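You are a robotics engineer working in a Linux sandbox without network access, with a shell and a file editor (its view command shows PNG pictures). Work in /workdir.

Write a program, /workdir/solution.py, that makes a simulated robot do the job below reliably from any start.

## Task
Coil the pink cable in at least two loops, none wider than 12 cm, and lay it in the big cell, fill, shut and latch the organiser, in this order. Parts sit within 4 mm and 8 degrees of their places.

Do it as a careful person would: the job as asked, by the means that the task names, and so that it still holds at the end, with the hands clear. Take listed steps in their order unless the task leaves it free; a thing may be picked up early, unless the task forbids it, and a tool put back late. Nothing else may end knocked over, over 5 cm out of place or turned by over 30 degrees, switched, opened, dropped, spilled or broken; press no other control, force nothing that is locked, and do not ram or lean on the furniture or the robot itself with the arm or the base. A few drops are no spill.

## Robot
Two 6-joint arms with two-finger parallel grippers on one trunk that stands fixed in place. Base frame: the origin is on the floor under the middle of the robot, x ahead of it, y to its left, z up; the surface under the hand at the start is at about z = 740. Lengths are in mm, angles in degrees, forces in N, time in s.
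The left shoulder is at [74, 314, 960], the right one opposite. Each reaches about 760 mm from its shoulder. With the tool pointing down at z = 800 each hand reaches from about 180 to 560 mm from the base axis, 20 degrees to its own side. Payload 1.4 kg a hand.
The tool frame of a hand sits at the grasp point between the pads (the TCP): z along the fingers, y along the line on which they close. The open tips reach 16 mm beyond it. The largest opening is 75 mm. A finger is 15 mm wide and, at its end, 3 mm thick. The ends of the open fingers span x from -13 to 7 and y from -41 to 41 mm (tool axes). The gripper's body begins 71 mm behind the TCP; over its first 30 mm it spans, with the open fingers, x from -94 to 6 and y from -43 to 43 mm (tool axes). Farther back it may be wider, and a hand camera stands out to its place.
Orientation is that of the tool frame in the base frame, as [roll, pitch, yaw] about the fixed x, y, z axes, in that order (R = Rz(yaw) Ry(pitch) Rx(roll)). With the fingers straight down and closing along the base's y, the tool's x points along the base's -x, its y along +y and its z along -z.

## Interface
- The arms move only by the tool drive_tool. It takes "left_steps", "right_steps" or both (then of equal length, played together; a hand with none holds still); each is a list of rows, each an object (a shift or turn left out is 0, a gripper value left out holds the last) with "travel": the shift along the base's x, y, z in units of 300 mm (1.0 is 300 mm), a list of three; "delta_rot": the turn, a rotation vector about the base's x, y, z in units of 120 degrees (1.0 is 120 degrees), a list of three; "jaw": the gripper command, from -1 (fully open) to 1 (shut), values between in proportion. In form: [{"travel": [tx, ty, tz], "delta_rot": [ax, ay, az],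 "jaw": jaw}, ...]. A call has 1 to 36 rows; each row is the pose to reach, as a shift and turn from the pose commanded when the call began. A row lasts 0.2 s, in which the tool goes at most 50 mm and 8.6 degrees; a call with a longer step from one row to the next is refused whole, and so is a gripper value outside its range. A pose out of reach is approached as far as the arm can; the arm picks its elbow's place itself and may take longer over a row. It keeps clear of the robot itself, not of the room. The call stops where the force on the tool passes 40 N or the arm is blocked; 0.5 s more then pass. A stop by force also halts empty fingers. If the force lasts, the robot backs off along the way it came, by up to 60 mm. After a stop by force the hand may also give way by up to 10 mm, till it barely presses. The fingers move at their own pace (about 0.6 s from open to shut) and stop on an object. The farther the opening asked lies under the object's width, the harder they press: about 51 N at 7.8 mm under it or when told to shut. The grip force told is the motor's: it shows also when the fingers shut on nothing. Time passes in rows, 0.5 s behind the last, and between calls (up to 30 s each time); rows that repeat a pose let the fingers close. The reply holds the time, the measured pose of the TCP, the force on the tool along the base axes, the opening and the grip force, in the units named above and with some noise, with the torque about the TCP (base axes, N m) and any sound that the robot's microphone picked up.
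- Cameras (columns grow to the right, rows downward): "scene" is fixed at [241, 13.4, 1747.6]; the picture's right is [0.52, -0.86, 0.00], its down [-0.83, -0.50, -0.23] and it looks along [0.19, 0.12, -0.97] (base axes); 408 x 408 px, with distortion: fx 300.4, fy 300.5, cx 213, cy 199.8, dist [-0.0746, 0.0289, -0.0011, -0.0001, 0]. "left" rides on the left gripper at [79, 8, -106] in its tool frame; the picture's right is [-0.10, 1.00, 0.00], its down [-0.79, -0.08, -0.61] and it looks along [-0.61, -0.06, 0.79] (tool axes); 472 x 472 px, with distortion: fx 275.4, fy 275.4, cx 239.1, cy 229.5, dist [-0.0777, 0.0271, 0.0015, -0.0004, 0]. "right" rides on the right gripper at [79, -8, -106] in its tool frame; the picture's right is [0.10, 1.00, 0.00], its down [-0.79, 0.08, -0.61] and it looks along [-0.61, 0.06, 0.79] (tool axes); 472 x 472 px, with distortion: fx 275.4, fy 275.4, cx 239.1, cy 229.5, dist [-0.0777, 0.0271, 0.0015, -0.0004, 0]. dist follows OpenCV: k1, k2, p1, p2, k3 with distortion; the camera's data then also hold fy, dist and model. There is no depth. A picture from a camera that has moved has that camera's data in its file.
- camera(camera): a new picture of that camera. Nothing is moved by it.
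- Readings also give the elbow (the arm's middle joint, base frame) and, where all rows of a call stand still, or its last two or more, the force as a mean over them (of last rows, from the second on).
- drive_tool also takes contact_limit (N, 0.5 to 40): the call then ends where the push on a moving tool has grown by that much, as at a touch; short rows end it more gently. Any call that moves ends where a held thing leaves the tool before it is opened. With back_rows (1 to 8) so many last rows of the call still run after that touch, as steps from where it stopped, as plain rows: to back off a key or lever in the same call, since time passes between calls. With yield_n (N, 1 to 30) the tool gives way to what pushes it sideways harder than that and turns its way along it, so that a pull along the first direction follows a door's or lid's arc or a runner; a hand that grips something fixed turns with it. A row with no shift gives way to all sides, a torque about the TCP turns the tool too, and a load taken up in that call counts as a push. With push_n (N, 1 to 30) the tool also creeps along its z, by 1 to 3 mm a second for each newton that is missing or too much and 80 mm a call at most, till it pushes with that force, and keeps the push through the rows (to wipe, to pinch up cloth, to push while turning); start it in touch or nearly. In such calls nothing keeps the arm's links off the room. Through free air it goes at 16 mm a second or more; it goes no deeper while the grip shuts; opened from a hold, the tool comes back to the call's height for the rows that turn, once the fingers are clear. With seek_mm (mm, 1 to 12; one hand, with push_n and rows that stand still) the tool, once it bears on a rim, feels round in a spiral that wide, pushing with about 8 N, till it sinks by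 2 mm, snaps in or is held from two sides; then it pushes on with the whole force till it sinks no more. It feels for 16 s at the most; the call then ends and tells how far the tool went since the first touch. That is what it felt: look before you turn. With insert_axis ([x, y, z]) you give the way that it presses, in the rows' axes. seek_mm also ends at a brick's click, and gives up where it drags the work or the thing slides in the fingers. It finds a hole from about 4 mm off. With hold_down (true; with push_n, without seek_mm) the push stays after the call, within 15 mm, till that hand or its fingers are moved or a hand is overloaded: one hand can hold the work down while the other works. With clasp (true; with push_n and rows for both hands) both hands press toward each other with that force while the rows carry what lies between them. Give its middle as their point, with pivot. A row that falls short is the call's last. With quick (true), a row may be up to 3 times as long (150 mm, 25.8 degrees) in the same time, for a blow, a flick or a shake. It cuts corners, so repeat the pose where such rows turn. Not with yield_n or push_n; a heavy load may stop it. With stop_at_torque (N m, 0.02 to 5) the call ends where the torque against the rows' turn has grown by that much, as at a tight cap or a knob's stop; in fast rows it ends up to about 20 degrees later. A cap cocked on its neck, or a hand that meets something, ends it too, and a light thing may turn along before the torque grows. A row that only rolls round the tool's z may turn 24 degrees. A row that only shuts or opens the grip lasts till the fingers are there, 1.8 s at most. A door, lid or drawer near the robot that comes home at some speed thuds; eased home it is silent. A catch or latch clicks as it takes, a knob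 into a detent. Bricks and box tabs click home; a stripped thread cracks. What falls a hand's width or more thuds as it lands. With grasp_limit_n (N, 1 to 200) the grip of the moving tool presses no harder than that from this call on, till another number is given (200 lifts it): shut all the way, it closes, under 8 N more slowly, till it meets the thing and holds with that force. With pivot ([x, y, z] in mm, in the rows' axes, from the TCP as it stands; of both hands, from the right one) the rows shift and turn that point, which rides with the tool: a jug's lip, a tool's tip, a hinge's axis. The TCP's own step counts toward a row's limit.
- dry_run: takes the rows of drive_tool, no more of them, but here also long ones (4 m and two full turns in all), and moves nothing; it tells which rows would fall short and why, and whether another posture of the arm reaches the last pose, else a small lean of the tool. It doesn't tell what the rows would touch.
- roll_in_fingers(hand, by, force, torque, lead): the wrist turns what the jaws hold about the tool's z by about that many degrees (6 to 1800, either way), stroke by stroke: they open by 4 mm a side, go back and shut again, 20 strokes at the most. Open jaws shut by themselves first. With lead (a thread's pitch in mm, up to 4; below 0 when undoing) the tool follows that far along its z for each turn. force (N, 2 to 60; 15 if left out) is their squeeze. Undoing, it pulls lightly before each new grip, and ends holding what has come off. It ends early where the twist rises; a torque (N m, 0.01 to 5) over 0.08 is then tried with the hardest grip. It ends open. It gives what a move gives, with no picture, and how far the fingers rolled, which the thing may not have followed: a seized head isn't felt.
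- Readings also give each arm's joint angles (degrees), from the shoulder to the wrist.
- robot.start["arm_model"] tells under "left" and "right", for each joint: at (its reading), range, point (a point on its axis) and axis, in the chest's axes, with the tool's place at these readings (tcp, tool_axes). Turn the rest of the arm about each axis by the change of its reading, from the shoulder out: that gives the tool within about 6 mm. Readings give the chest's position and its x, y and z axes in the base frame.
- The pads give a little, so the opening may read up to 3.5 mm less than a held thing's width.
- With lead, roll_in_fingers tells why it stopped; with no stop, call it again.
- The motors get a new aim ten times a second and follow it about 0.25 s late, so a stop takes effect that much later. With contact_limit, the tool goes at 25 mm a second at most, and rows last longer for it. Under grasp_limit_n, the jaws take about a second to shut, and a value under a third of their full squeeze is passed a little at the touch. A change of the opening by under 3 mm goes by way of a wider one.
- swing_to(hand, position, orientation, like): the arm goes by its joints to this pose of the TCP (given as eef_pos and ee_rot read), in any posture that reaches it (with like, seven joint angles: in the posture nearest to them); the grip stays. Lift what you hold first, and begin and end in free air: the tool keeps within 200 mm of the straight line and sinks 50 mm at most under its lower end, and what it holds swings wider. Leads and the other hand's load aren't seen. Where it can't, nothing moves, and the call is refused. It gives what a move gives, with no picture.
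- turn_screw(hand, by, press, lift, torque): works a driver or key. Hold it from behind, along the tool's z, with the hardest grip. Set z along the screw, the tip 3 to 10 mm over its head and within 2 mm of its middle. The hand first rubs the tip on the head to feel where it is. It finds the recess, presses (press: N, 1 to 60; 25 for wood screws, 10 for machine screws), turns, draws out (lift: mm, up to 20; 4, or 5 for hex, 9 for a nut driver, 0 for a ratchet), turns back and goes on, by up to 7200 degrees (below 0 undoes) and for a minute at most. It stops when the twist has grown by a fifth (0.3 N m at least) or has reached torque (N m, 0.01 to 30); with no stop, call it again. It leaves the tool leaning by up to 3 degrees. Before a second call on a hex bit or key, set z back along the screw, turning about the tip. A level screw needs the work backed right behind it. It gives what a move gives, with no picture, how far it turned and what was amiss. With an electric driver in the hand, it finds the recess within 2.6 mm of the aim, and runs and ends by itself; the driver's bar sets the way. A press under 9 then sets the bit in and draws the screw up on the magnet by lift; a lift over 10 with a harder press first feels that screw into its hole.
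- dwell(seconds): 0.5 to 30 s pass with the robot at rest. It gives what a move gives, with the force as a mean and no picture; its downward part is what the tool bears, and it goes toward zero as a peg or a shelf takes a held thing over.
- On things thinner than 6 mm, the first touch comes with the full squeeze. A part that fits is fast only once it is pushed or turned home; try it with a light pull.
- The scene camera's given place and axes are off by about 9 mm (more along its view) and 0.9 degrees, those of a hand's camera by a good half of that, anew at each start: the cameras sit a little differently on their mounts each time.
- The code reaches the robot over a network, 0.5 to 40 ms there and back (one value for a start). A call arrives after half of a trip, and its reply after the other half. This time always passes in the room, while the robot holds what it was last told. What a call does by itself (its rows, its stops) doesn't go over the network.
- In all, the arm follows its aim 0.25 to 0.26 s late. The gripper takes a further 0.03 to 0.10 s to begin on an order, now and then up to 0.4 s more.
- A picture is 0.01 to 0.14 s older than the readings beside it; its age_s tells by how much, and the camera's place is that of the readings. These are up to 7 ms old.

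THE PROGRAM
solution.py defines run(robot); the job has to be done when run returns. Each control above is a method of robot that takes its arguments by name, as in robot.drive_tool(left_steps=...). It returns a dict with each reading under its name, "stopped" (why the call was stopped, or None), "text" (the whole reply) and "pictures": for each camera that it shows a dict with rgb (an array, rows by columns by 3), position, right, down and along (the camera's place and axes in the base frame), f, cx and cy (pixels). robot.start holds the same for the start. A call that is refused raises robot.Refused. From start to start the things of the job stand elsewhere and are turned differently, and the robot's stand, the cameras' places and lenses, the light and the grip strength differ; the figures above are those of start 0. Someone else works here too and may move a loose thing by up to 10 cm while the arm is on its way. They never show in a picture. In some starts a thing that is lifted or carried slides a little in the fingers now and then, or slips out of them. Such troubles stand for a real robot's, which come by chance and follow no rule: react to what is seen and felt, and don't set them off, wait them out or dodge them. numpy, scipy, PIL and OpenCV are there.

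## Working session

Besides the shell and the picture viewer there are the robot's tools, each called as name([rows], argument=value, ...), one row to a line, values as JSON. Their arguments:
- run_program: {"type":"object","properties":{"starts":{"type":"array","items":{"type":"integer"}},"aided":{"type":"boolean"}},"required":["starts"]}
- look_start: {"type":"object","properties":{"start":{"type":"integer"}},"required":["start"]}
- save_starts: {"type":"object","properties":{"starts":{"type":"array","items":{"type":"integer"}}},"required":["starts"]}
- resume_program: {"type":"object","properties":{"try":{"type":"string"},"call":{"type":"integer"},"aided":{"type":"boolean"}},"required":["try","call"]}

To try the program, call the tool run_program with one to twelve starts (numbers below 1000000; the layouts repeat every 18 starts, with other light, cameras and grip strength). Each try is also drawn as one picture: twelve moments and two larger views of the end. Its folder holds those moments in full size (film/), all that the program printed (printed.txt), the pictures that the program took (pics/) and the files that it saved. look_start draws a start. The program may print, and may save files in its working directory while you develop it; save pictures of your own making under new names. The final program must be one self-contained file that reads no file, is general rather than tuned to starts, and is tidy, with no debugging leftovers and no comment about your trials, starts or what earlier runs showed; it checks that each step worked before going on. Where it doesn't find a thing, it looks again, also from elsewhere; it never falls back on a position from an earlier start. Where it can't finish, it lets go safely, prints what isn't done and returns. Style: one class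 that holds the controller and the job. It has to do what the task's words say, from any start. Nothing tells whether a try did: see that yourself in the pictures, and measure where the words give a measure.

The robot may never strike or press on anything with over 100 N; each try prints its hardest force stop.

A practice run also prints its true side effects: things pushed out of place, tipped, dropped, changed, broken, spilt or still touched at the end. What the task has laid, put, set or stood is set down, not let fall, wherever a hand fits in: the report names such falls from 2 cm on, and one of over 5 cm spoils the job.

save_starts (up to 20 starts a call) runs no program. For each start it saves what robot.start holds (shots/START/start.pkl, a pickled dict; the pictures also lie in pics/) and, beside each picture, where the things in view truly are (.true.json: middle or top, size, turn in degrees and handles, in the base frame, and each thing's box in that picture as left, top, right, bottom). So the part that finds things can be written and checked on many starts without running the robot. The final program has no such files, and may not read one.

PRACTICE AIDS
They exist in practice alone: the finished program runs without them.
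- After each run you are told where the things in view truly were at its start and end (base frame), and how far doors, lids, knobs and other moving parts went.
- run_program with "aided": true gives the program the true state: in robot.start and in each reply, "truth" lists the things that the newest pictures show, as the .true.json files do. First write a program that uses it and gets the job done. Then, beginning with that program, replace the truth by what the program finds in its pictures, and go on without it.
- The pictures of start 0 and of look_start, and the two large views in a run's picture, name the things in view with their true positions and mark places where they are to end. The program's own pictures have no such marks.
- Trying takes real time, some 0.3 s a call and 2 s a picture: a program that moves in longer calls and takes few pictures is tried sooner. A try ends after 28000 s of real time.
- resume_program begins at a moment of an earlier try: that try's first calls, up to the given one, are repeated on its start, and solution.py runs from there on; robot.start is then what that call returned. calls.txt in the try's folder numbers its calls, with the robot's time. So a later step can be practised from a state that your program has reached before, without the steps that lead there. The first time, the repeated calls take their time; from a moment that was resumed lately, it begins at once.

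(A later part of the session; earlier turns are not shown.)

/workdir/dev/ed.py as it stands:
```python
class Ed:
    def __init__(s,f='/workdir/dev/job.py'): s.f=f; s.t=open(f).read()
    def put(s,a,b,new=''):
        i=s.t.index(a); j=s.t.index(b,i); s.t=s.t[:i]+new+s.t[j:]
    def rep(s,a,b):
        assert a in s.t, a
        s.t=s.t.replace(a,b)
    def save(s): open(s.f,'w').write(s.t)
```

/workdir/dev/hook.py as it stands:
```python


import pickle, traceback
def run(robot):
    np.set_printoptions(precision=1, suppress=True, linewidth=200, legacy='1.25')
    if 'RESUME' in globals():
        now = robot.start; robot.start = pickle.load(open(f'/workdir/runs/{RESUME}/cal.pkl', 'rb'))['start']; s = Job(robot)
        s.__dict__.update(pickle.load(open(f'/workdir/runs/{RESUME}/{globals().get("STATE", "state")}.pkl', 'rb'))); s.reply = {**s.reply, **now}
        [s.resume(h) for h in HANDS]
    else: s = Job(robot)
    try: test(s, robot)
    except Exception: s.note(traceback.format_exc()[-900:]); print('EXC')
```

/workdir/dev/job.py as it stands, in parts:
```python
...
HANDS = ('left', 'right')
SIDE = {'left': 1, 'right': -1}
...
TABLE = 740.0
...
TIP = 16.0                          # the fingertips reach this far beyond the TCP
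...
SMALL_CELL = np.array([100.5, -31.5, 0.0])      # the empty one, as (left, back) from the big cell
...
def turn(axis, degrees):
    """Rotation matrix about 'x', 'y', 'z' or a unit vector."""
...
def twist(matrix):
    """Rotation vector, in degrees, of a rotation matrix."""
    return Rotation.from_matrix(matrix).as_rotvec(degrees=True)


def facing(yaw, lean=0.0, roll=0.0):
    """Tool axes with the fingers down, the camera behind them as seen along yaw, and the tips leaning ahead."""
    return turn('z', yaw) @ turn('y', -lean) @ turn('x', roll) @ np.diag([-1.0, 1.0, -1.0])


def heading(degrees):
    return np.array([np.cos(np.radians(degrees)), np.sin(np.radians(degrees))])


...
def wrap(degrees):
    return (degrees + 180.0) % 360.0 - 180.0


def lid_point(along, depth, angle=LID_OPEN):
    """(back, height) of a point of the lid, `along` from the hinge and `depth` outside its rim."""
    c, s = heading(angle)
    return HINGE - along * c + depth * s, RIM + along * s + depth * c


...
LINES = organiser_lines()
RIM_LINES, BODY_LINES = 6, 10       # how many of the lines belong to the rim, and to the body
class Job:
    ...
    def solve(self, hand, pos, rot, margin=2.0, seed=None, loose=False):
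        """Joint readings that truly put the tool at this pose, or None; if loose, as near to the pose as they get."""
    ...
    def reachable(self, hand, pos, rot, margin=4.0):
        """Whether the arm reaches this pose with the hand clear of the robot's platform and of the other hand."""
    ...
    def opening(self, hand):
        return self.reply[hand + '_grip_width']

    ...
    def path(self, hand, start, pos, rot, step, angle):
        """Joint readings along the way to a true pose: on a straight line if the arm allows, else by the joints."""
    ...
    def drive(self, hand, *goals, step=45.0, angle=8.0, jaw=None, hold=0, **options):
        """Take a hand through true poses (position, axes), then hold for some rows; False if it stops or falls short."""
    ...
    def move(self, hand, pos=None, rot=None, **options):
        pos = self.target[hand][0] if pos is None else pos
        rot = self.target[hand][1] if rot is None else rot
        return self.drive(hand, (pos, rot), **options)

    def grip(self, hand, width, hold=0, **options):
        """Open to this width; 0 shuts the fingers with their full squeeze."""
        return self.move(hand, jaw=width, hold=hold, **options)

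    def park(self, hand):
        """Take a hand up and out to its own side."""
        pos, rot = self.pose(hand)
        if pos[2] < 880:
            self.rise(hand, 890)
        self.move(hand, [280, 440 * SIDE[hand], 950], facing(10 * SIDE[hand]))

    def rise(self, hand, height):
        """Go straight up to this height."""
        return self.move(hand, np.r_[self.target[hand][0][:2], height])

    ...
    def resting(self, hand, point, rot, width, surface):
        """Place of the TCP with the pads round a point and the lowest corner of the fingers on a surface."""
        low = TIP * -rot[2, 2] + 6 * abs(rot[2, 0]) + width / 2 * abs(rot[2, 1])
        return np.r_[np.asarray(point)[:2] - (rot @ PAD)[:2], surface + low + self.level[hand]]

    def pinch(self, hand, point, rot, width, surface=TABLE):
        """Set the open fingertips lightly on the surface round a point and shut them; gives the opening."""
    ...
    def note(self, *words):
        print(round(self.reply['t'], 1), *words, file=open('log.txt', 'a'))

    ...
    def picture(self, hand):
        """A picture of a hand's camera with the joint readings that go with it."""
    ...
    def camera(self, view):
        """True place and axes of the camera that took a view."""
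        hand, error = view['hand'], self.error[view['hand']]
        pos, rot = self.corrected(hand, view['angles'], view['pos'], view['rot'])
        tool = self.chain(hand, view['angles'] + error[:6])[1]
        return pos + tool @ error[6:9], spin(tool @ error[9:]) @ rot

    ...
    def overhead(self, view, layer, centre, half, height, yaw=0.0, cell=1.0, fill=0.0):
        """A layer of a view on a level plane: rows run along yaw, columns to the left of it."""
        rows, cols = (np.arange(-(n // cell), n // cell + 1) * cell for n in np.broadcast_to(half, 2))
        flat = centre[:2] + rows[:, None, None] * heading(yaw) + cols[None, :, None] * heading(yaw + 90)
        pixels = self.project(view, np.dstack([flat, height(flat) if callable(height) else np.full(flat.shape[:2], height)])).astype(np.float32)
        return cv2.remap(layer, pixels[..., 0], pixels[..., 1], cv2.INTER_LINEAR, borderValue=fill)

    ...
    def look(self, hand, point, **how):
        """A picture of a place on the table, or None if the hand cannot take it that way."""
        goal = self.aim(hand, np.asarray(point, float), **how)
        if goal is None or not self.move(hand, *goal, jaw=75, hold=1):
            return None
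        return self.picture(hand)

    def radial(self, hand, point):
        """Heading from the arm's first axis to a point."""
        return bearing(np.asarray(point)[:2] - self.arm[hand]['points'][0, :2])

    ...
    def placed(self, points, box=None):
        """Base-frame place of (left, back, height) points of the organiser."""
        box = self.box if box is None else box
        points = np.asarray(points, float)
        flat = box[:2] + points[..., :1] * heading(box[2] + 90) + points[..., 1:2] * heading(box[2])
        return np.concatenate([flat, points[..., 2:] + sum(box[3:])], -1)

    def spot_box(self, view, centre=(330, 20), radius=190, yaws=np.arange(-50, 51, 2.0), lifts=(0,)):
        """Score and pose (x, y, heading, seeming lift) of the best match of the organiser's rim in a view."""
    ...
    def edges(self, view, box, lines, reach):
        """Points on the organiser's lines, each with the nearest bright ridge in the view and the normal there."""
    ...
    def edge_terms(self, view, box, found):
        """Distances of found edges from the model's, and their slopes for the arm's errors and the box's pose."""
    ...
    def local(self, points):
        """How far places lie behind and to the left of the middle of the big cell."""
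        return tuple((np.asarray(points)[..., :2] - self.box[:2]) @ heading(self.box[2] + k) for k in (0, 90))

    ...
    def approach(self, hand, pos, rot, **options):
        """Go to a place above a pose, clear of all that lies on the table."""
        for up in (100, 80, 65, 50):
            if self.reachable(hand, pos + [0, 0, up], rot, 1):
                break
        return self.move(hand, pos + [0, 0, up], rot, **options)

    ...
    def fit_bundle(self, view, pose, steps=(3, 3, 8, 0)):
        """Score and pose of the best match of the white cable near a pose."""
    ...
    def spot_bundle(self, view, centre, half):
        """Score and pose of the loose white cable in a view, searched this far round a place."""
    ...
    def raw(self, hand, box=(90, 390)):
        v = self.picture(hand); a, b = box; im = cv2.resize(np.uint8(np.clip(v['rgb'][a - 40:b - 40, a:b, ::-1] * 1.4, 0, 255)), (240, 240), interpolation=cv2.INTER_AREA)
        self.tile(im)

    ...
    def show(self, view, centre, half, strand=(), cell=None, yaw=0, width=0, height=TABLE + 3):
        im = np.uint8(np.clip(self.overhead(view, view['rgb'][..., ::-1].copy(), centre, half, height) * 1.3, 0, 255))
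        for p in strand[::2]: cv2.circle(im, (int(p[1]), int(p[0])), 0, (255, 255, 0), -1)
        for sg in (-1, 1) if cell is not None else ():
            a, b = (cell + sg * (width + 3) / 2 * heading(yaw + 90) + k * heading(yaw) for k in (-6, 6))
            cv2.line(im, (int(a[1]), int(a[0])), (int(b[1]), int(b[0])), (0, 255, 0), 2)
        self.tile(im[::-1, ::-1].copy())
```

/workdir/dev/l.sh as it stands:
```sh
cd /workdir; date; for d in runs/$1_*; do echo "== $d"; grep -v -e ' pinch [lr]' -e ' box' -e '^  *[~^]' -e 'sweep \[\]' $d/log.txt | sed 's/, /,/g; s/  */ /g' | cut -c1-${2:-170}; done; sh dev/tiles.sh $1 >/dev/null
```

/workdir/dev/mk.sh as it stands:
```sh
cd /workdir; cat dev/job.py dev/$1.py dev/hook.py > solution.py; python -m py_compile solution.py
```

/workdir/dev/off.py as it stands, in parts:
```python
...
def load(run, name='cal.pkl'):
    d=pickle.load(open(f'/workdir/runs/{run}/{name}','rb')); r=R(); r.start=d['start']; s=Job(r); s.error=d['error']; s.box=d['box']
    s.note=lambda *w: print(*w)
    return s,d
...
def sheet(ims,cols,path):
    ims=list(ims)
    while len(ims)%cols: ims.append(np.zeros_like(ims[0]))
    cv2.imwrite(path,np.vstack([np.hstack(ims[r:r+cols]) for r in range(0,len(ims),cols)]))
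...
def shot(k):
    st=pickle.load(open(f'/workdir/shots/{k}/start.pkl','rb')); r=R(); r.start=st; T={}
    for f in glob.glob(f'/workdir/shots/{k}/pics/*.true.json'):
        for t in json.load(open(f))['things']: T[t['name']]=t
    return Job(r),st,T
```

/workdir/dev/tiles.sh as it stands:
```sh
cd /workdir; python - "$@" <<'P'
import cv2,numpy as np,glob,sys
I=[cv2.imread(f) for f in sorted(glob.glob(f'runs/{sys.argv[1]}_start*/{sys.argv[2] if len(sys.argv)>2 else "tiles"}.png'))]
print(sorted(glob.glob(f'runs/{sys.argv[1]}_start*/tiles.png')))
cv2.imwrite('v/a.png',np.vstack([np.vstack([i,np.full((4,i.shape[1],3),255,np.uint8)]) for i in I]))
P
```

View /workdir/v/a.png

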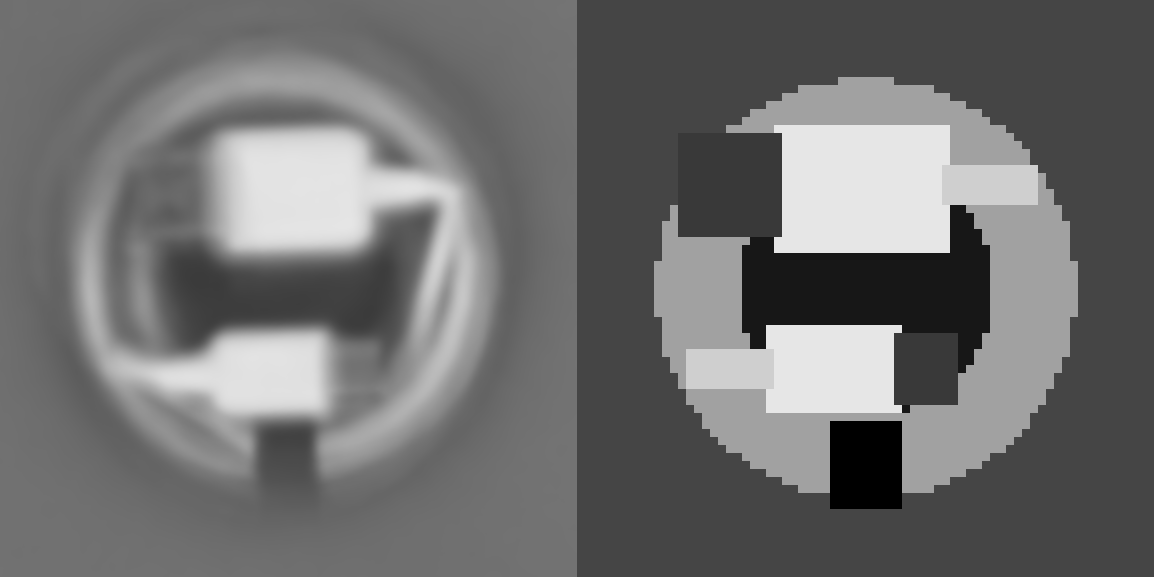

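```bash
cd /workdir && cat > /tmp/w.py <<'E'
import sys,time; sys.path.insert(0,'/workdir/dev')
from off import *
acc=[];ims=[]
for k in (0,3,9,11,13,6):
    s,d=load(f'051_start{k}'); q=s.placed([100.5,31.5,0])
    for v in d['views']+[d['more'][5]]:
        c=s.camera(v)[0]
        if v.get('fit',400)<250: continue
        im=s.overhead(v,np.exp(v['bright']),q,36,760,s.box[2],cell=1/7)
        if im.min()>0 and np.percentile(im,10)>.25*np.percentile(im,97): acc.append(im/np.percentile(im,97))
print(len(acc))
a=np.uint8(np.clip((np.median(acc,0)-.3)*350,0,255))[::-1,::-1].copy(); a=cv2.cvtColor(a,cv2.COLOR_GRAY2BGR)
for k in range(-30,31,10): cv2.line(a,(252+7*k,0),(252+7*k,505),(0,0,200),1); cv2.line(a,(0,252+7*k),(505,252+7*k),(0,0,200),1)
s,d=load('051_start6'); v=d['more'][2]; b=cv2.resize(np.uint8(v['rgb'][...,::-1]),(a.shape[0],)*2)
cv2.imwrite('v/a.png',np.hstack([a,b]))
E
python /tmp/w.py
```

```text
71
```

View /workdir/v/a.png

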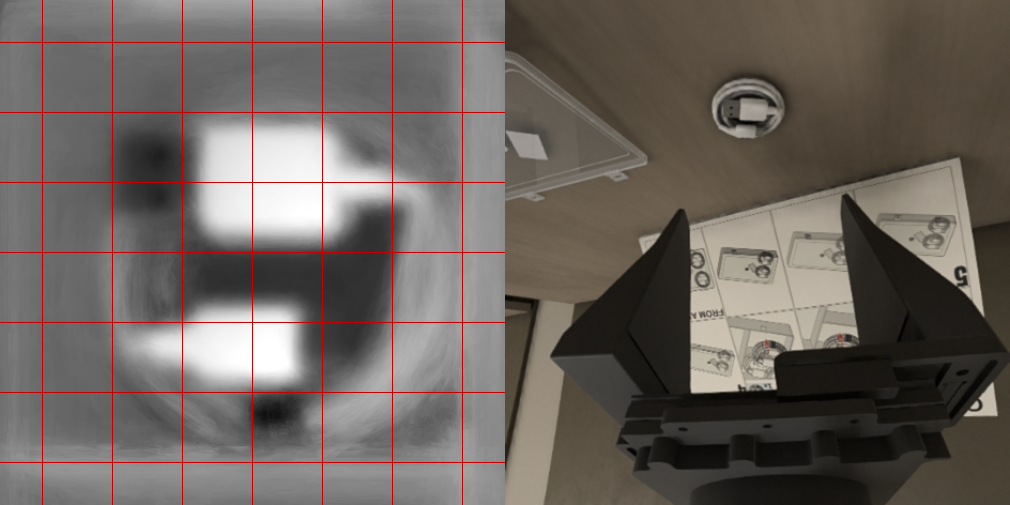

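```bash
cd /workdir && cat > /tmp/w.py <<'E'
import sys,time; sys.path.insert(0,'/workdir/dev')
from off import *
S=[load(f'051_start{k}') for k in (0,3,11,13,6)]; ims=[]
for z in (750,753,756,759,762,765):
  acc=[]
  for s,d in S:
    q=s.placed([100.5,31.5,0])
    for v in d['views']+[d['more'][5]]:
        if v.get('fit',400)<250: continue
        im=s.overhead(v,np.exp(v['bright']),q,36,z,s.box[2],cell=1/5)
        if im.min()>0 and np.percentile(im,10)>.25*np.percentile(im,97): acc.append(im/np.percentile(im,97))
  a=np.uint8(np.clip((np.mean(acc,0)-.3)*350,0,255))[::-1,::-1].copy(); a=cv2.cvtColor(a,cv2.COLOR_GRAY2BGR); c=len(a)//2
  for k in range(-30,31,10): 
    for j in range(-30,31,10): cv2.circle(a,(c+5*k,c+5*j),1+(k==j==0),(0,0,255),-1)
  ims.append(a)
sheet(ims,3,'v/a.png')
E
python /tmp/w.py; tail -2 v/qB.txt
```

```text
22 med 6.30 best 4.09 lim 0.00
23 med 7.34 best 4.87 lim 0.11
```

View /workdir/v/a.png

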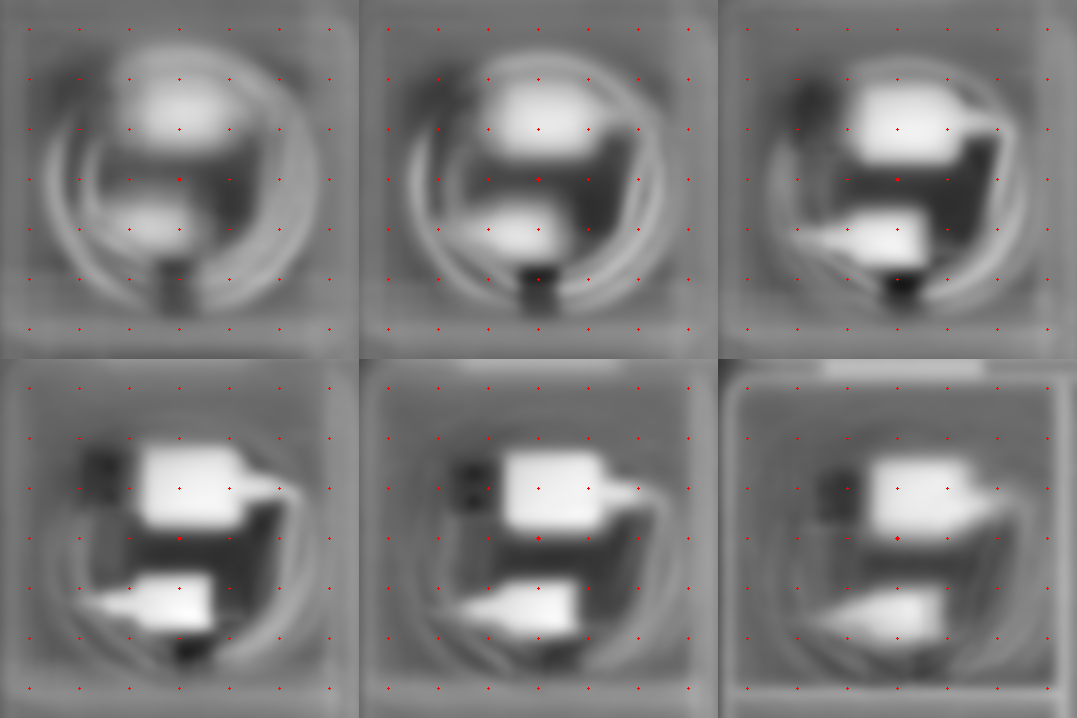

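```bash
cd /workdir && python - <<'E'
import sys; sys.path.insert(0,'dev')
from ed import Ed
e=Ed()
e.put("    shade, height = np.select([radius < 16","        inside = (left >=",'''    shade, height = np.select([radius < 17, radius < 26.5], [0.15, 0.65], 0.3), np.where(radius < 28, 750.0, 747.0)
    for right_end, left_end, front, rear, top, bright in ((-4, 4, -26, -17, 752, 0.0), (-13, 7, 2, 18, 758.5, 1.0),
                                                          (8, 19, 4, 15, 758, 0.25), (-22, -13, 8, 11, 757, 0.9),
                                                          (-7, 8, -18, -8, 758, 1.0), (-13, -8, -17, -9, 757, 0.25),
                                                          (8, 18, -15, -12, 757, 0.9)):
''')
e.save()
E
cat > /tmp/w.py <<'E'
import sys,time; sys.path.insert(0,'/workdir/dev')
from off import *
for k in (0,3,9,11,13,6):
    s,d=load(f'051_start{k}'); T=[t for t in d['truth'] if 'white' in t['name'] and t['centre'][2]<751][0]
    p=np.array(T['centre'][:2]); yaw=T['yaw']+90; o=[]
    for j,v in enumerate(d['more'][:5]):
        sc,po=s.spot_bundle(v,(380,280),230) if j<2 else s.spot_bundle(v,p,60)
        o.append((round(sc,2),*np.round(po[:2]-p),round(wrap(po[2]-yaw),1)))
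    v=d['more'][5]; q=s.placed([100.5,31.5,0]); sc,po=s.fit_bundle(v,np.r_[q[:2],s.box[2],2]); print(k,o,'cell',round(sc,2),np.array(s.local(po)),round(po[2]-s.box[2],1))
E
python /tmp/w.py
cat > /tmp/lid.py <<'E'
import sys,time; sys.path.insert(0,'/workdir/dev')
from off import *
def fork(s,hand,angle,radius,aside,flip,lean,share=1.0):
    side=SIDE[hand]; out=np.r_[heading(s.box[2]+side*(90-aside)),0]
    z=-np.sin(np.radians(lean))*out-[0,0,np.cos(np.radians(lean))]
    a=np.clip(angle,90-share,90+share)
    n=np.r_[heading(s.box[2])*np.sin(np.radians(a)),np.cos(np.radians(a))]
    y=n-(n@z)*z; y*=flip*side/np.linalg.norm(y)
    rot=np.c_[np.cross(y,z),y,z]
    return s.placed([33.3+side*100.2,*lid_point(radius,4,angle)])+6*z,rot
s,st,T=shot(0)
L=[(398,95,9),(297,7,-14),(380,10,9),(263,22,-24),(330,-38,0),(256,-7,23),(321,-91,-10),(287,11,-28),(294,-9,1),(239,101,-34),(353,144,23),(417,-27,21),(290,122,35),(360,90,-10),(255,-89,-4),(259,32,-21),(275,-72,4),(304,34,4)]
s.pose=lambda h:(np.array([280,600*SIDE[h],1250.]),facing(0)); s.reading=s.pose
for k,b in enumerate(L):
    s.box=np.array(b,float); ok=[]
    for hand,flip,aside,lean,share in product(HANDS,(1,-1),(0,-20,20),(58,),(90,45)):
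        r=[s.reachable(hand,*fork(s,hand,a,r,aside,flip,lean,share if a<90 else 90),6) for a,r in ((178,55),(150,60),(120,65),(90,70),(60,70),(40,70),(22,70))]
        ok.append(''.join('.#'[x] for x in r))
    print(k,' '.join(ok[:12])); print('  ',' '.join(ok[12:]))
E
python /tmp/lid.py
```

```text
0 [(0.73, -14.0, 6.0, -0.5), (0.79, -13.0, 4.0, -0.5), (0.76, -14.0, 7.0, 0.0), (0.75, -14.0, 7.0, 0.5), (0.71, -13.0, 4.0, -1.0)] cell 0.74 [ 31.6 100.9] -2.5
3 [(0.77, -26.0, 3.0, -1.0), (0.39, 124.0, -244.0, -111.0), (0.76, -28.0, 5.0, -0.5), (0.76, -29.0, 4.0, -0.0), (0.71, -29.0, 3.0, -0.5)] cell 0.72 [ 29.4 100.2] -2.0
9 [(0.76, -11.0, 6.0, -1.5), (0.38, 172.0, -37.0, 137.5), (0.77, -11.0, 6.0, -0.5), (0.78, -11.0, 6.0, -0.5), (0.7, -11.0, 6.0, 1.0)] cell 0.75 [30.4 99.8] -2.5
11 [(0.79, -11.0, 14.0, 0.0), (0.78, -10.0, 15.0, 0.5), (0.79, -10.0, 13.0, 0.5), (0.79, -9.0, 13.0, 1.5), (0.75, -9.0, 13.0, 0.5)] cell 0.69 [ 29.9 100.2] -1.5
13 [(0.45, -9.0, -1.0, -7.0), (0.75, -7.0, 1.0, -1.5), (0.73, -9.0, 3.0, -1.0), (0.77, -10.0, 3.0, -1.0), (0.74, -8.0, 1.0, -0.5)] cell 0.76 [ 29.7 101.1] -2.5
6 [(0.56, -17.0, -2.0, -12.6), (0.51, -14.0, 2.0, -4.0), (0.52, -12.0, -2.0, -5.5), (0.67, -12.0, -3.0, -8.5), (0.61, -9.0, 0.0, 0.0)] cell 0.72 [ 30.4 102.2] -1.5Traceback (most recent call last):
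  File "/tmp/lid.py", line 18, in <module>
    ok.append(''.join('.#'[x] for x in r))
              ~~~~~~~^^^^^^^^^^^^^^^^^^^^
  File "/tmp/lid.py", line 18, in <genexpr>
    ok.append(''.join('.#'[x] for x in r))
                      ~~~~^^^
TypeError: string indices must be integers, not 'numpy.bool'
```

```bash
cd /workdir && sed -i "s/'.#'\[x\]/'.#'[int(x)]/" /tmp/lid.py && python /tmp/lid.py
```

```text
0 ####... ####... ######. ####### ...#... ...#... ..##### ..##### ...#### ...#### .###### .######
   ..####. ..##### ####### ####### ....#.. ....#.. ....### ....### ....### ....### ....### ....###
1 ####... ####... ######. ####### ....... ....... ..##### ..##### ...#### ...#### .#.#### .#.####
   ######. ####### ######. ######. ######. ####### .....## .....## #.....# #...... ....### ....###
2 ######. ####### ####### ####### ####... ####... ...#### ...#### ....### ....### ..##### ..#####
   #####.. ####### ####### ####### ....... ....... ...#### ...#### ....### ....### ...#### ...####
3 ####... ####... ####... ####... ....... ....... ..##### ..##### ...#### ...#### .....## .....##
   #####.. #####.. #####.. #####.. #####.. ######. ....... ....... ....... ....... .....#. .....##
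4 ######. ####### ####### ####### ####... ####... ...#### ...#### ....### ....### ..##### ..#####
   ######. ####### ####### ####### ####... ####... ...#### ...#### ....### ....### ..##### ..#####
5 ###.... ###.... ....... ....... #####.. #####.. ....... ....... ....... ....... ...##.. ...##..
   ####... ####... ######. ####### ...#... ...#... ..##### ..##### ...#### ...#### .###### .######
6 ######. ####### ####### ####### ..##... ..##... ...#### ...#### ....### ....### ..##### ..#####
   ######. ####### #####.. #####.. ####... ####... ...#### ...#### ....### ....### ..##### ..#####
7 ..#.... ..#.... ####... ####... ....... ....... ..##### ..##### ..##### ..##### ....... .......
   #####.. ######. #####.. #####.. ######. ######. ....... ....... ....... ....... .....## .....##
8 ######. ####### ######. ######. ####... ####... ...#### ...#### ....### ....### ..##### ..#####
   ######. ####### ####### ####### #####.. #####.. ...#### ...#### ....### ....### ..##### ..#####
9 ....... ....... ###.... ###.... ....... ....... .###### .###### ..##### ..##### ....... .......
   ....... ....... ....... ....... ####... ####... ....... ....... ....... ....... ....... .......
10 #####.. #####.. #####.. #####.. ####... ####... ..##### ..##### ...#### ...#### .###### .######
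   ...###. ...#### ####### ####### ....... ....... ...#### ...#### ....### ....### ....... .......
11 ####### ####### ####### ####### ######. ####### ....### ....### #....## #....#. ...#### ...####
   ...#... ...#... .####.. .####.. ....... ....... ....### ....### ...#### ...#### ....... .......
12 ....... ....... ....... ....... ####... ####... ....... ....... ....... ....... ..###.. ..###..
   ...##.. ...##.. ######. ####### ....... ....... ...#### ...#### ....### ....### ....... .......
13 .##.... .##.... ####... ####... ....... ....... ..##### ..##### ..##### ..##### ....... .......
   ####### ####### ####### ####### ######. ####### .....## .....## #.....# #...... ....### ....###
14 ######. ######. #####.. #####.. #####.. #####.. ....### ....### .....#. .....## ...#### ...####
   #####.. ######. ####... ####... ####... ####... ...#### ...#### ....##. ....### ..##### ..#####
15 ####... ####... #####.. #####.. ....... ....... ..##### ..##### ...#### ...#### ....### ....###
   #####.. #####.. #####.. #####.. #####.. ######. ....... ....... ....... ....... .....#. .....##
16 ######. ######. #####.. ######. ######. ####### ....### ....### .....#. .....## ...#### ...####
   #####.. #####.. #####.. ######. ####... ####... ...#### ...#### ...#### ...#### ..##### ..#####
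17 #####.. #####.. #####.. #####.. ####... ####... ...#### ...#### ....### ....### ..##### ..#####
   ####### ####### ####### ####### #####.. #####.. ....### ....### ....### ....### ...#### ...####
```

```bash
cd /workdir && python - <<'E'
import sys; sys.path.insert(0,'dev')
from ed import Ed
e=Ed()
e.rep('''    def survey(self):''','''    def relocate(self, view, radius=100, swing=24):
        """Take the organiser's pose anew from one view; False if that does not show it."""
        score, box = self.spot_box(view, self.box[:2], radius, self.box[2] + np.arange(-swing, swing + 1, 2.0))
        if score < 10:
            return self.note('no box', score)
        box = box[:3]
        for count, reach in ((RIM_LINES, 6), (BODY_LINES, 4), (BODY_LINES, 2.5)):
            found = self.edges(view, box, LINES[:count], reach)
            for scale in (4, 1, 0.4):
                miss, _, jac = self.edge_terms(view, box, found)
                weighted = jac.T / (1 + (miss / (scale * reach / 2)) ** 2)
                box = box + np.linalg.solve(weighted @ jac + 0.1 * np.eye(3), weighted @ miss)
        self.note('relocate', round(score), np.sum(np.abs(miss) < 1), box - self.box)
        if np.sum(np.abs(miss) < 1) < 50:
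            return False
        self.box = box
        return True

    def survey(self):''')
e.rep('''    def plot(self, top, cells):''','''    def find_bundle(self, last=None):
        """Pose of the loose white cable from a close view, or None."""
        places = [self.box[:2] + place for place in ([50, 270], [160, 230], [0, 350], [150, 360], [0, 150], [100, 0])]
        for place in [last] * (last is not None) + places:
            view = self.look('left', place[:2], yaw=0.6 * self.radial('left', place), lean=5, height=950)
            score, pose = self.spot_bundle(view, place, 230) if view else (0, None)
            if score > 0.42:
                view = self.look('left', pose[:2] + 25 * heading(self.radial('left', pose)), yaw=self.radial('left', pose), height=840)
                score, pose = self.spot_bundle(view, pose, 110) if view else (0, None)
                self.note('bundle', round(score, 2), pose)
                if score > 0.5:
                    return pose
        return None

    def plot(self, top, cells):''')
e.save()
E
cat > dev/t_w1.py <<'E'

def fork(s,hand,angle,radius,aside,lean,share=90):
    side=SIDE[hand]; out=np.r_[heading(s.box[2]+side*(90-aside)),0]
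    z=-np.sin(np.radians(lean))*out-[0,0,np.cos(np.radians(lean))]
    a=max(angle,90-share)
    n=np.r_[heading(s.box[2])*np.sin(np.radians(a)),np.cos(np.radians(a))]
    y=n-(n@z)*z; y*=side/np.linalg.norm(y)
    rot=np.c_[np.cross(y,z),y,z]
    return s.placed([33.3+side*100.2,*lid_point(radius,4,angle)])+6*z,rot

def parts(s, tag):
    r = s.robot.camera(camera='scene')
    s.note(tag, [(t['name'][:12], t.get('now') or t.get('centre'), t.get('yaw', '')) for t in r.get('truth') or [] if 'organiser' in t['name'] or ('white' in t['name'] and tag[0] == 'w')])

def test(s, robot):
    import os
    variant = int(os.getcwd().split('start')[-1]) // 18
    views = s.survey()
    pickle.dump(dict(views=views, error=s.error, box=s.box, start={k: v for k, v in robot.start.items() if k != 'pictures'}), open('cal.pkl', 'wb'))
    pose = s.find_bundle()
    at, width = [((-3, 10, 0), 28), ((0, 0, 0), 50), ((0, -13, 0), 22)][variant % 3]
    point = s.placed(at, pose); rot = facing(pose[2] - 90, 10)
    if not s.reachable('left', point * [1, 1, 0] + [0, 0, 770], rot): rot = facing(pose[2] + 90, 10); s.note('flipped')
    s.approach('left', s.resting('left', point, rot, width, 752), rot, jaw=width)
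    s.note('width', s.pinch('left', point, rot, width, 752), s.tip('left'), s.level); s.raw('left')
    p0, r0 = s.pose('left')
    s.rise('left', 840); s.raw('left'); s.note(s.opening('left'))
    p1, r1 = s.pose('left'); v = s.picture('left')
    guess = pose + np.r_[(p1 - p0)[:2], 0, (p1 - p0)[2]]
    sc, now = s.fit_bundle(v, guess, (2, 2, 4, 0)); s.note('in hand', sc, now - guess, s.fit_bundle(v, guess, (2, 2, 4, 2))[1] - guess)
    goal = s.placed(SMALL_CELL)
    def over(lift):
        swing = turn('z', s.box[2] - now[2])
        return np.r_[s.placed(SMALL_CELL)[:2], 0] + swing @ np.r_[p1[:2] - now[:2], 0] + [0, 0, p0[2] + lift], swing @ r1
    s.move('left', *over(70)); s.move('left', *over(38), step=20, hold=1); v = s.picture('left'); s.raw('left')
    s.relocate(v, 20, 6); s.note('lag', s.pose('left')[0] - s.target['left'][0], twist(s.pose('left')[1] @ s.target['left'][1].T))
    lag = s.pose('left')[0] - s.target['left'][0]
    s.move('left', over(32)[0] - lag, over(32)[1], step=10, hold=1); s.note('err', s.pose('left')[0] - over(32)[0])
    s.move('left', over(0)[0] - lag, step=5, hold=1); s.note('err', s.pose('left')[0] - over(2)[0]); s.raw('left')
    s.grip('left', s.opening('left') + 8, hold=1); s.rise('left', 850)
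    v = s.look('left', s.placed(SMALL_CELL)[:2], yaw=s.radial('left', goal), height=860); s.relocate(v, 20, 6)
    sc, now = s.fit_bundle(v, np.r_[s.placed(SMALL_CELL)[:2], s.box[2], 2]); s.note('placed', sc, np.array(s.local(now)), now[2] - s.box[2]); s.show(v, goal[:2], 70, height=760)
    parts(s, 'white')
    # lid
    hand = 'left'; aside = -20
    s.look('right', s.placed([60, 100, 0])[:2] - [0, 150], yaw=70, lean=25, height=900)
    pos, rot = fork(s, hand, 180, 55, aside, 58); up = rot[:, 1] * np.sign(rot[2, 1])
    tip = np.r_[s.placed([133.5 - 13, 66 + 55, 0])[:2], TABLE + 4]
    pos = tip - TIP * rot[:, 2] + 19.5 * up
    out = np.r_[heading(s.box[2] + 90), 0]
    s.move(hand, pos + 60 * out + [0, 0, 90], rot, jaw=36)
    s.move(hand, pos + 30 * out + [0, 0, 12], step=25, hold=1); lag = s.pose(hand)[0] - s.target[hand][0]; s.note('lag', lag)
    s.move(hand, pos + 28 * out - lag, step=5, hold=1); s.note('err', s.pose(hand)[0] - pos - 28 * out, s.reply['left_ft_force'])
    s.move(hand, pos - lag * [0, 0, 1] - 4 * out, step=8, hold=1); s.note('err', s.pose(hand)[0] - pos); s.raw('left'); s.raw('right', (40, 440)); parts(s, 'in')
    for angles in ((165, 150), (135, 120), (105, 90, 75), (60, 45), (30, 20))[:2 if variant >= 3 else 5]:
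        s.drive(hand, *[fork(s, hand, a, 65, aside, 58, 60) for a in angles], step=20); s.raw('right', (40, 440)); parts(s, str(angles))
    s.move(hand, s.target[hand][0] + 45 * out, step=10); parts(s, 'out'); s.note(s.reply['text'][-200:])
    s.robot.dwell(seconds=2); parts(s, 'later'); s.raw('right', (40, 440))
    s.park('left'); s.park('right')
    pickle.dump(dict(error=s.error, box=s.box, level=s.level), open('state.pkl', 'wb'))
E
sh dev/mk.sh t_w1
```

```text
(no output)
```

run_program(starts=[15,20,47,57], aided=true)

```text
start 15: the program ran to its end; ended at 125 s after 92 calls; force stops 0; side effects: none; picture: runs/052_start15/film.png
truly, at the start (base frame, mm): pink cable middle [292.0, -224.0, 742.0]; big cell top [261.0, 31.0, 742.0], turned -111.0 degrees; guest cable organiser middle [271.0, 63.0, 753.0], turned -111.0 degrees; strapped white cable middle [326.0, 114.0, 752.0], turned -111.0 degrees; strapped white cable middle [340.0, 268.0, 750.0], turned -114.0 degrees; organiser lid middle [394.0, 16.0, 751.0], turned to 188.4 degrees (shut 0.0, open 200.0); wide pink plug middle [454.0, -205.0, 744.0], turned -94.0 degrees; small pink plug middle [450.0, -265.0, 743.0], turned -94.0 degrees; leaflet middle [650.0, 174.0, 873.0], turned -87.0 degrees
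truly, at the end (base frame, mm): pink cable middle [292.0, -224.0, 742.0]; big cell top [265.0, 65.0, 742.0], turned -117.0 degrees; guest cable organiser middle [279.0, 95.0, 753.0], turned -117.0 degrees; strapped white cable middle [338.0, 140.0, 752.0], turned -117.0 degrees; strapped white cable middle [282.0, 172.0, 752.0], turned -104.0 degrees; small pink plug middle [450.0, -265.0, 743.0], turned -94.0 degrees; wide pink plug middle [454.0, -205.0, 744.0], turned -94.0 degrees
truly, parts that move: organiser lid turns from 0 (shut) to 200 (open) degrees: 188.4 at the start, 188.4 to 188.4 on the way, 188.4 at the end; left organiser latch turns from 0 (shut) to 110 (open) degrees: 88 at the start, 88 to 88 on the way, 88 at the end; right organiser latch turns from 0 (shut) to 110 (open) degrees: 88 at the start, 88 to 88 on the way, 88 at the end

start 20: the program ran to its end; ended at 110 s after 91 calls; force stops 0; side effects: none; picture: runs/052_start20/film.png
truly, at the start (base frame, mm): pink cable middle [352.0, -336.0, 742.0]; big cell top [382.0, 11.0, 742.0], turned -81.0 degrees; guest cable organiser middle [375.0, 43.0, 753.0], turned -81.0 degrees; strapped white cable middle [397.0, 115.0, 752.0], turned -81.0 degrees; strapped white cable middle [335.0, 274.0, 750.0], turned -89.0 degrees; wide pink plug middle [490.0, -249.0, 744.0], turned -68.0 degrees; organiser lid middle [505.0, 65.0, 751.0], turned to 188.4 degrees (shut 0.0, open 200.0); small pink plug middle [512.0, -305.0, 743.0], turned -68.0 degrees
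truly, at the end (base frame, mm): pink cable middle [352.0, -336.0, 742.0]; big cell top [366.0, 55.0, 742.0], turned -84.0 degrees; guest cable organiser middle [361.0, 88.0, 753.0], turned -84.0 degrees; strapped white cable middle [388.0, 157.0, 752.0], turned -85.0 degrees; strapped white cable middle [335.0, 274.0, 750.0], turned -89.0 degrees; small pink plug middle [512.0, -305.0, 743.0], turned -68.0 degrees; wide pink plug middle [490.0, -249.0, 744.0], turned -68.0 degrees; left organiser latch middle [560.0, 164.0, 743.0], turned to 88.0 degrees (shut 0.0, open 110.0); organiser lid middle [492.0, 101.0, 751.0], turned to 188.4 degrees (shut 0.0, open 200.0)
truly, parts that move: organiser lid turns from 0 (shut) to 200 (open) degrees: 188.4 at the start, 188.4 to 188.4 on the way, 188.4 at the end; left organiser latch turns from 0 (shut) to 110 (open) degrees: 88 at the start, 88 to 88 on the way, 88 at the end; right organiser latch turns from 0 (shut) to 110 (open) degrees: 88 at the start, 88 to 88 on the way, 88 at the end

start 47: the program ran to its end; ended at 119 s after 99 calls; force stops 0; side effects: none; picture: runs/052_start47/film.png
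truly, at the start (base frame, mm): pink cable middle [318.0, -271.0, 742.0]; big cell top [419.0, -26.0, 742.0], turned -69.0 degrees; guest cable organiser middle [405.0, 4.0, 753.0], turned -69.0 degrees; strapped white cable middle [413.0, 79.0, 752.0], turned -69.0 degrees; strapped white cable middle [382.0, 204.0, 750.0], turned -165.0 degrees; wide pink plug middle [417.0, -241.0, 744.0], turned -120.0 degrees; small pink plug middle [387.0, -293.0, 743.0], turned -120.0 degrees; organiser lid middle [529.0, 51.0, 751.0], turned to 188.4 degrees (shut 0.0, open 200.0); leaflet middle [721.0, -126.0, 873.0], turned -91.0 degrees
truly, at the end (base frame, mm): pink cable middle [318.0, -271.0, 742.0]; big cell top [395.0, 3.0, 742.0], turned -76.0 degrees; guest cable organiser middle [385.0, 35.0, 753.0], turned -76.0 degrees; strapped white cable middle [401.0, 108.0, 752.0], turned -76.0 degrees; strapped white cable middle [383.0, 212.0, 750.0], turned -165.0 degrees; small pink plug middle [387.0, -293.0, 743.0], turned -120.0 degrees; wide pink plug middle [417.0, -242.0, 744.0], turned -119.0 degrees
truly, parts that move: organiser lid turns from 0 (shut) to 200 (open) degrees: 188.4 at the start, 188.2 to 188.4 on the way, 188.4 at the end; right organiser latch turns from 0 (shut) to 110 (open) degrees: 88 at the start, 88 to 88.6 on the way, 88.6 at the end; left organiser latch turns from 0 (shut) to 110 (open) degrees: 88 at the start, 88 to 88 on the way, 88 at the end

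start 57: the program ran to its end; ended at 103 s after 82 calls; force stops 0; side effects: none; picture: runs/052_start57/film.png
truly, at the start (base frame, mm): pink cable middle [344.0, -246.0, 742.0]; big cell top [265.0, 21.0, 742.0], turned -114.0 degrees; guest cable organiser middle [277.0, 52.0, 753.0], turned -114.0 degrees; strapped white cable middle [335.0, 100.0, 752.0], turned -114.0 degrees; strapped white cable middle [334.0, 297.0, 750.0], turned -69.0 degrees; organiser lid middle [398.0, -2.0, 751.0], turned to 188.4 degrees (shut 0.0, open 200.0); wide pink plug middle [473.0, -145.0, 744.0], turned -63.0 degrees; small pink plug middle [500.0, -199.0, 743.0], turned -63.0 degrees; leaflet middle [677.0, 85.0, 873.0], turned -100.0 degrees
truly, at the end (base frame, mm): pink cable middle [344.0, -246.0, 742.0]; guest cable organiser middle [277.0, 52.0, 753.0], turned -115.0 degrees; strapped white cable middle [336.0, 98.0, 752.0], turned -115.0 degrees; small pink plug middle [500.0, -199.0, 743.0], turned -63.0 degrees; wide pink plug middle [473.0, -145.0, 744.0], turned -63.0 degrees; right organiser latch middle [439.0, -86.0, 743.0], turned to 88.0 degrees (shut 0.0, open 110.0)
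truly, parts that move: organiser lid turns from 0 (shut) to 200 (open) degrees: 188.4 at the start, 188.4 to 188.4 on the way, 188.4 at the end; right organiser latch turns from 0 (shut) to 110 (open) degrees: 88 at the start, 88 to 88 on the way, 88 at the end; left organiser latch turns from 0 (shut) to 110 (open) degrees: 88 at the start, 88 to 88 on the way, 88 at the end
```

```bash
cd /workdir && sh dev/l.sh 052 200; tail -3 v/qB.txt
```

```text
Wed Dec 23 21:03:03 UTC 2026
== runs/052_start15
73.6 bundle 0.8 [336.6 275. 335. 0. ]
82.7 width 13.9 [347.1 268.3 752.9] {'left': -3.531543993706123,'right': 0.0}
83.7 13.9
83.7 in hand 0.3149147775988427 [-1.5 -3.1 -9. 0. ] [ -0.4 -2.1 -10.8 1.6]
86.3 relocate 22 166 [-3.3 0.6 -0. ]
86.3 lag [ 0.4 -2.2 3.2] [-0.6 -0.2 -0.2]
87.6 err [ 0.6 -0.2 0.1]
89.7 err [ 1.5 -1.1 3.8]
94.4 relocate 30 241 [ 1.6 1.9 -0.2]
94.4 placed 0.7799031366611706 [-33.5 102.6] 10.48
94.4 white [('guest cable ',[272.0,64.0,753.0],-111.0),('strapped whi',[327.0,115.0,752.0],-111.0),('strapped whi',[267.0,141.0,752.0],-99.0),('organiser li',188.4,''),('left organis',88.0,'')]
101.4 lag [4. 2.1 3.9]
103.0 err [ 0.8 -0.4 -0.1] [-0.5,0.5,1.2]
104.5 err [ 0.4 -0.5 -6.3]
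104.5 in [('guest cable ',[270.0,62.0,753.0],-112.0),('left organis',88.0,''),('organiser li',188.4,''),('right organi',88.0,'')]
106.4 (165,150) [('guest cable ',[271.0,62.0,753.0],-113.0),('left organis',88.0,''),('organiser li',188.4,''),('right organi',88.0,'')]
108.2 (135,120) [('guest cable ',[271.0,62.0,753.0],-113.0),('organiser li',188.4,''),('left organis',88.0,''),('right organi',88.0,'')]
110.0 (105,90,75) [('guest cable ',[271.0,62.0,753.0],-113.0),('organiser li',188.4,''),('left organis',88.0,''),('right organi',88.0,'')]
111.5 (60,45) [('guest cable ',[271.0,62.0,753.0],-113.0),('organiser li',188.4,''),('left organis',88.0,''),('right organi',88.0,'')]
112.7 (30,20) [('guest cable ',[271.0,62.0,753.0],-113.0),('organiser li',188.4,''),('left organis',88.0,''),('right organi',88.0,'')]
114.4 out [('guest cable ',[279.0,95.0,753.0],-117.0),('organiser li',188.4,''),('left organis',88.0,''),('right organi',88.0,'')]
114.4 6]
right_elbow: [94.9,-286.9,1223.0]
left joints allow a turn about the tool's z of: [0.0,-250.0]
chest position: [-0.1,-0.0,960.1]
chest axes: [[1.0,0.0,0.0],[0.0,1.0,0.0],[0.0,0.0,1.0]]
114.4 later [('guest cable ',[279.0,95.0,753.0],-117.0),('organiser li',188.4,''),('left organis',88.0,''),('right organi',88.0,'')]
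== runs/052_start20
60.1 bundle 0.52 [492.7 75.2 86. 0. ]
66.3 width 0.0 [493.1 73.3 757.1] {'left': 1.0,'right': 0.0}
67.3 0.0
67.3 in hand 0.09679578083988047 [-5. -1.2 17.2 0. ] [-2.4 -1.4 17.2 -2.9]
71.4 relocate 29 201 [-0.7 9.6 2.1]
71.4 lag [ 2.8 -0.9 3.4] [ 0.1 -0.6 0.3]
72.7 err [-2.1 -1. -3.5]
74.8 err [-0.7 -1.2 -1.6]
79.2 relocate 33 266 [2.4 1.4 0.3]
79.2 placed 0.2021620218087554 [-15.6 99. ] 10.400000000000004
79.2 white [('guest cable ',[376.0,52.0,753.0],-78.0),('strapped whi',[396.0,123.0,752.0],-79.0),('strapped whi',[335.0,274.0,750.0],-89.0),('organiser li',188.4,''),('left organis',88.0,''),('right o
86.7 lag [0.5 1.1 4.9]
88.2 err [-2.2 -0.1 -1.9] [-2.0,0.2,0.7]
89.7 err [-0.6 -3.7 -2.6]
89.7 in [('guest cable ',[376.0,50.0,753.0],-79.0),('organiser li',188.4,''),('left organis',88.0,''),('right organi',88.0,'')]
91.5 (165,150) [('guest cable ',[376.0,51.0,753.0],-80.0),('left organis',88.0,''),('organiser li',188.4,''),('right organi',88.0,'')]
93.3 (135,120) [('guest cable ',[376.0,51.0,753.0],-80.0),('organiser li',188.4,''),('left organis',88.0,''),('right organi',88.0,'')]
95.2 (105,90,75) [('guest cable ',[376.0,51.0,753.0],-80.0),('organiser li',188.4,''),('left organis',88.0,''),('right organi',88.0,'')]
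96.6 (60,45) [('guest cable ',[376.0,51.0,753.0],-80.0),('organiser li',188.4,''),('left organis',88.0,''),('right organi',88.0,'')]
97.8 (30,20) [('guest cable ',[376.0,51.0,753.0],-80.0),('organiser li',188.4,''),('left organis',88.0,''),('right organi',88.0,'')]
99.3 out [('guest cable ',[361.0,88.0,753.0],-84.0),('organiser li',188.4,''),('left organis',88.0,''),('right organi',88.0,'')]
99.3 ]
right_elbow: [178.0,-252.9,1201.0]
left joints allow a turn about the tool's z of: [20.0,-220.0]
chest position: [-0.0,0.1,959.8]
chest axes: [[1.0,0.0,0.0],[0.0,1.0,0.0],[0.0,0.0,1.0]]
99.3 later [('guest cable ',[361.0,88.0,753.0],-84.0),('organiser li',188.4,''),('left organis',88.0,''),('right organi',88.0,'')]
== runs/052_start47
59.5 bundle 0.49 [513.2 81.5 99.9 0. ]
63.2 bundle 0.48 [513.6 81.4 98.6 0. ]
67.1 bundle 0.78 [373. 214.8 285.5 0. ]
67.1 flipped
73.5 width 0.0 [375.1 222.6 762.3] {'left': 1.0,'right': 0.0}
74.4 0.0
74.4 in hand 0.0940303064141177 [-0.7 4.4 11.8 0. ] [-2.1 4. 12. 2.6]
78.1 relocate 25 112 [-3.8 -4.4 -0.7]
78.1 lag [ 2.3 -0.1 4.4] [-0.2 -0.7 -0.1]
79.3 err [ 2.1 3.3 -0.9]
81.5 err [ 0.3 0.7 -2.3]
87.6 relocate 30 254 [0.7 3.3 0.3]
87.6 placed -0.08684332932781441 [-35.1 99.6] 15.999999999999996
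87.6 white [('guest cable ',[405.0,4.0,753.0],-69.0),('strapped whi',[413.0,79.0,752.0],-69.0),('strapped whi',[383.0,212.0,750.0],-165.0),('organiser li',188.4,''),('left organis',88.0,''),('right or
95.4 lag [-2.2 0.5 2.9]
96.9 err [ 0.4 0.4 -0.4] [-0.4,0.3,1.1]
98.5 err [-0.1 -1.4 -1. ]
98.5 in [('guest cable ',[406.0,0.0,754.0],-70.0),('left organis',88.0,''),('organiser li',188.2,''),('right organi',88.1,'')]
100.3 (165,150) [('guest cable ',[406.0,1.0,753.0],-71.0),('left organis',88.0,''),('organiser li',188.4,''),('right organi',88.6,'')]
102.1 (135,120) [('guest cable ',[406.0,1.0,753.0],-71.0),('organiser li',188.4,''),('left organis',88.0,''),('right organi',88.6,'')]
104.0 (105,90,75) [('guest cable ',[406.0,1.0,753.0],-71.0),('organiser li',188.4,''),('left organis',88.0,''),('right organi',88.6,'')]
105.4 (60,45) [('guest cable ',[406.0,1.0,753.0],-71.0),('organiser li',188.4,''),('left organis',88.0,''),('right organi',88.6,'')]
106.6 (30,20) [('guest cable ',[406.0,1.0,753.0],-71.0),('organiser li',188.4,''),('left organis',88.0,''),('right organi',88.6,'')]
108.2 out [('guest cable ',[385.0,34.0,753.0],-76.0),('organiser li',188.4,''),('left organis',88.0,''),('right organi',88.6,'')]
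108.2 ]
right_elbow: [192.0,-260.0,1196.1]
left joints allow a turn about the tool's z of: [40.0,-200.0]
chest position: [-0.1,0.0,960.0]
chest axes: [[1.0,0.0,0.0],[0.0,1.0,0.0],[0.0,0.0,1.0]]
108.2 later [('guest cable ',[385.0,35.0,753.0],-76.0),('organiser li',188.4,''),('left organis',88.0,''),('right organi',88.6,'')]
== runs/052_start57
59.6 bundle 0.76 [305.2 301.1 20.5 0. ]
66.9 width 13.9 [316.8 301.6 755. ] {'left': -1.4698244302342118,'right': 0.0}
67.8 13.9
67.8 in hand 0.1554472799495072 [-1.2 -2. -1.8 0. ] [-1.1 -1.1 -2.7 1.1]
70.8 relocate 26 202 [-3.2 3. 0. ]
70.8 lag [ 2.2 -2.4 1.6] [-0.3 -0.2 0.4]
72.0 err [-1. 0.9 -0.7]
74.1 err [-1.1 0.1 1.7]
78.7 relocate 30 253 [2.7 0.4 0.3]
78.7 placed 0.7508298114130458 [-32.8 99.8] 0.0
78.7 white [('guest cable ',[277.0,52.0,753.0],-114.0),('strapped whi',[335.0,100.0,752.0],-114.0),('strapped whi',[276.0,126.0,752.0],-112.0),('organiser li',188.4,''),('left organis',88.0,'')]
85.6 lag [ 3.1 -0.1 5.9]
87.1 err [ 0.3 1.4 -0.5] [0.7,0.8,0.3]
88.6 err [ 2.8 -1.9 -3. ]
88.6 in [('guest cable ',[277.0,52.0,753.0],-114.0),('left organis',88.0,''),('organiser li',188.4,''),('right organi',88.0,'')]
90.4 (165,150) [('guest cable ',[277.0,52.0,753.0],-115.0),('left organis',88.0,''),('organiser li',188.4,''),('right organi',88.0,'')]
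92.2 (135,120) [('guest cable ',[277.0,52.0,753.0],-115.0),('organiser li',188.4,''),('left organis',88.0,''),('right organi',88.0,'')]
93.7 out [('guest cable ',[277.0,52.0,753.0],-115.0),('left organis',88.0,''),('organiser li',188.4,''),('right organi',88.0,'')]
93.7 .3]
right_elbow: [73.0,-296.0,1224.1]
left joints allow a turn about the tool's z of: [50.0,-190.0]
chest position: [0.0,0.1,960.1]
chest axes: [[1.0,0.0,0.0],[0.0,1.0,0.0],[0.0,0.0,1.0]]
93.7 later [('guest cable ',[277.0,52.0,753.0],-115.0),('left organis',88.0,''),('organiser li',188.4,''),('right organi',88.0,'')]
37 med 4.83 best 4.02 lim 0.00
38 med 6.59 best 5.78 lim 0.00
39 med 3.57 best 3.30 lim 0.00
```

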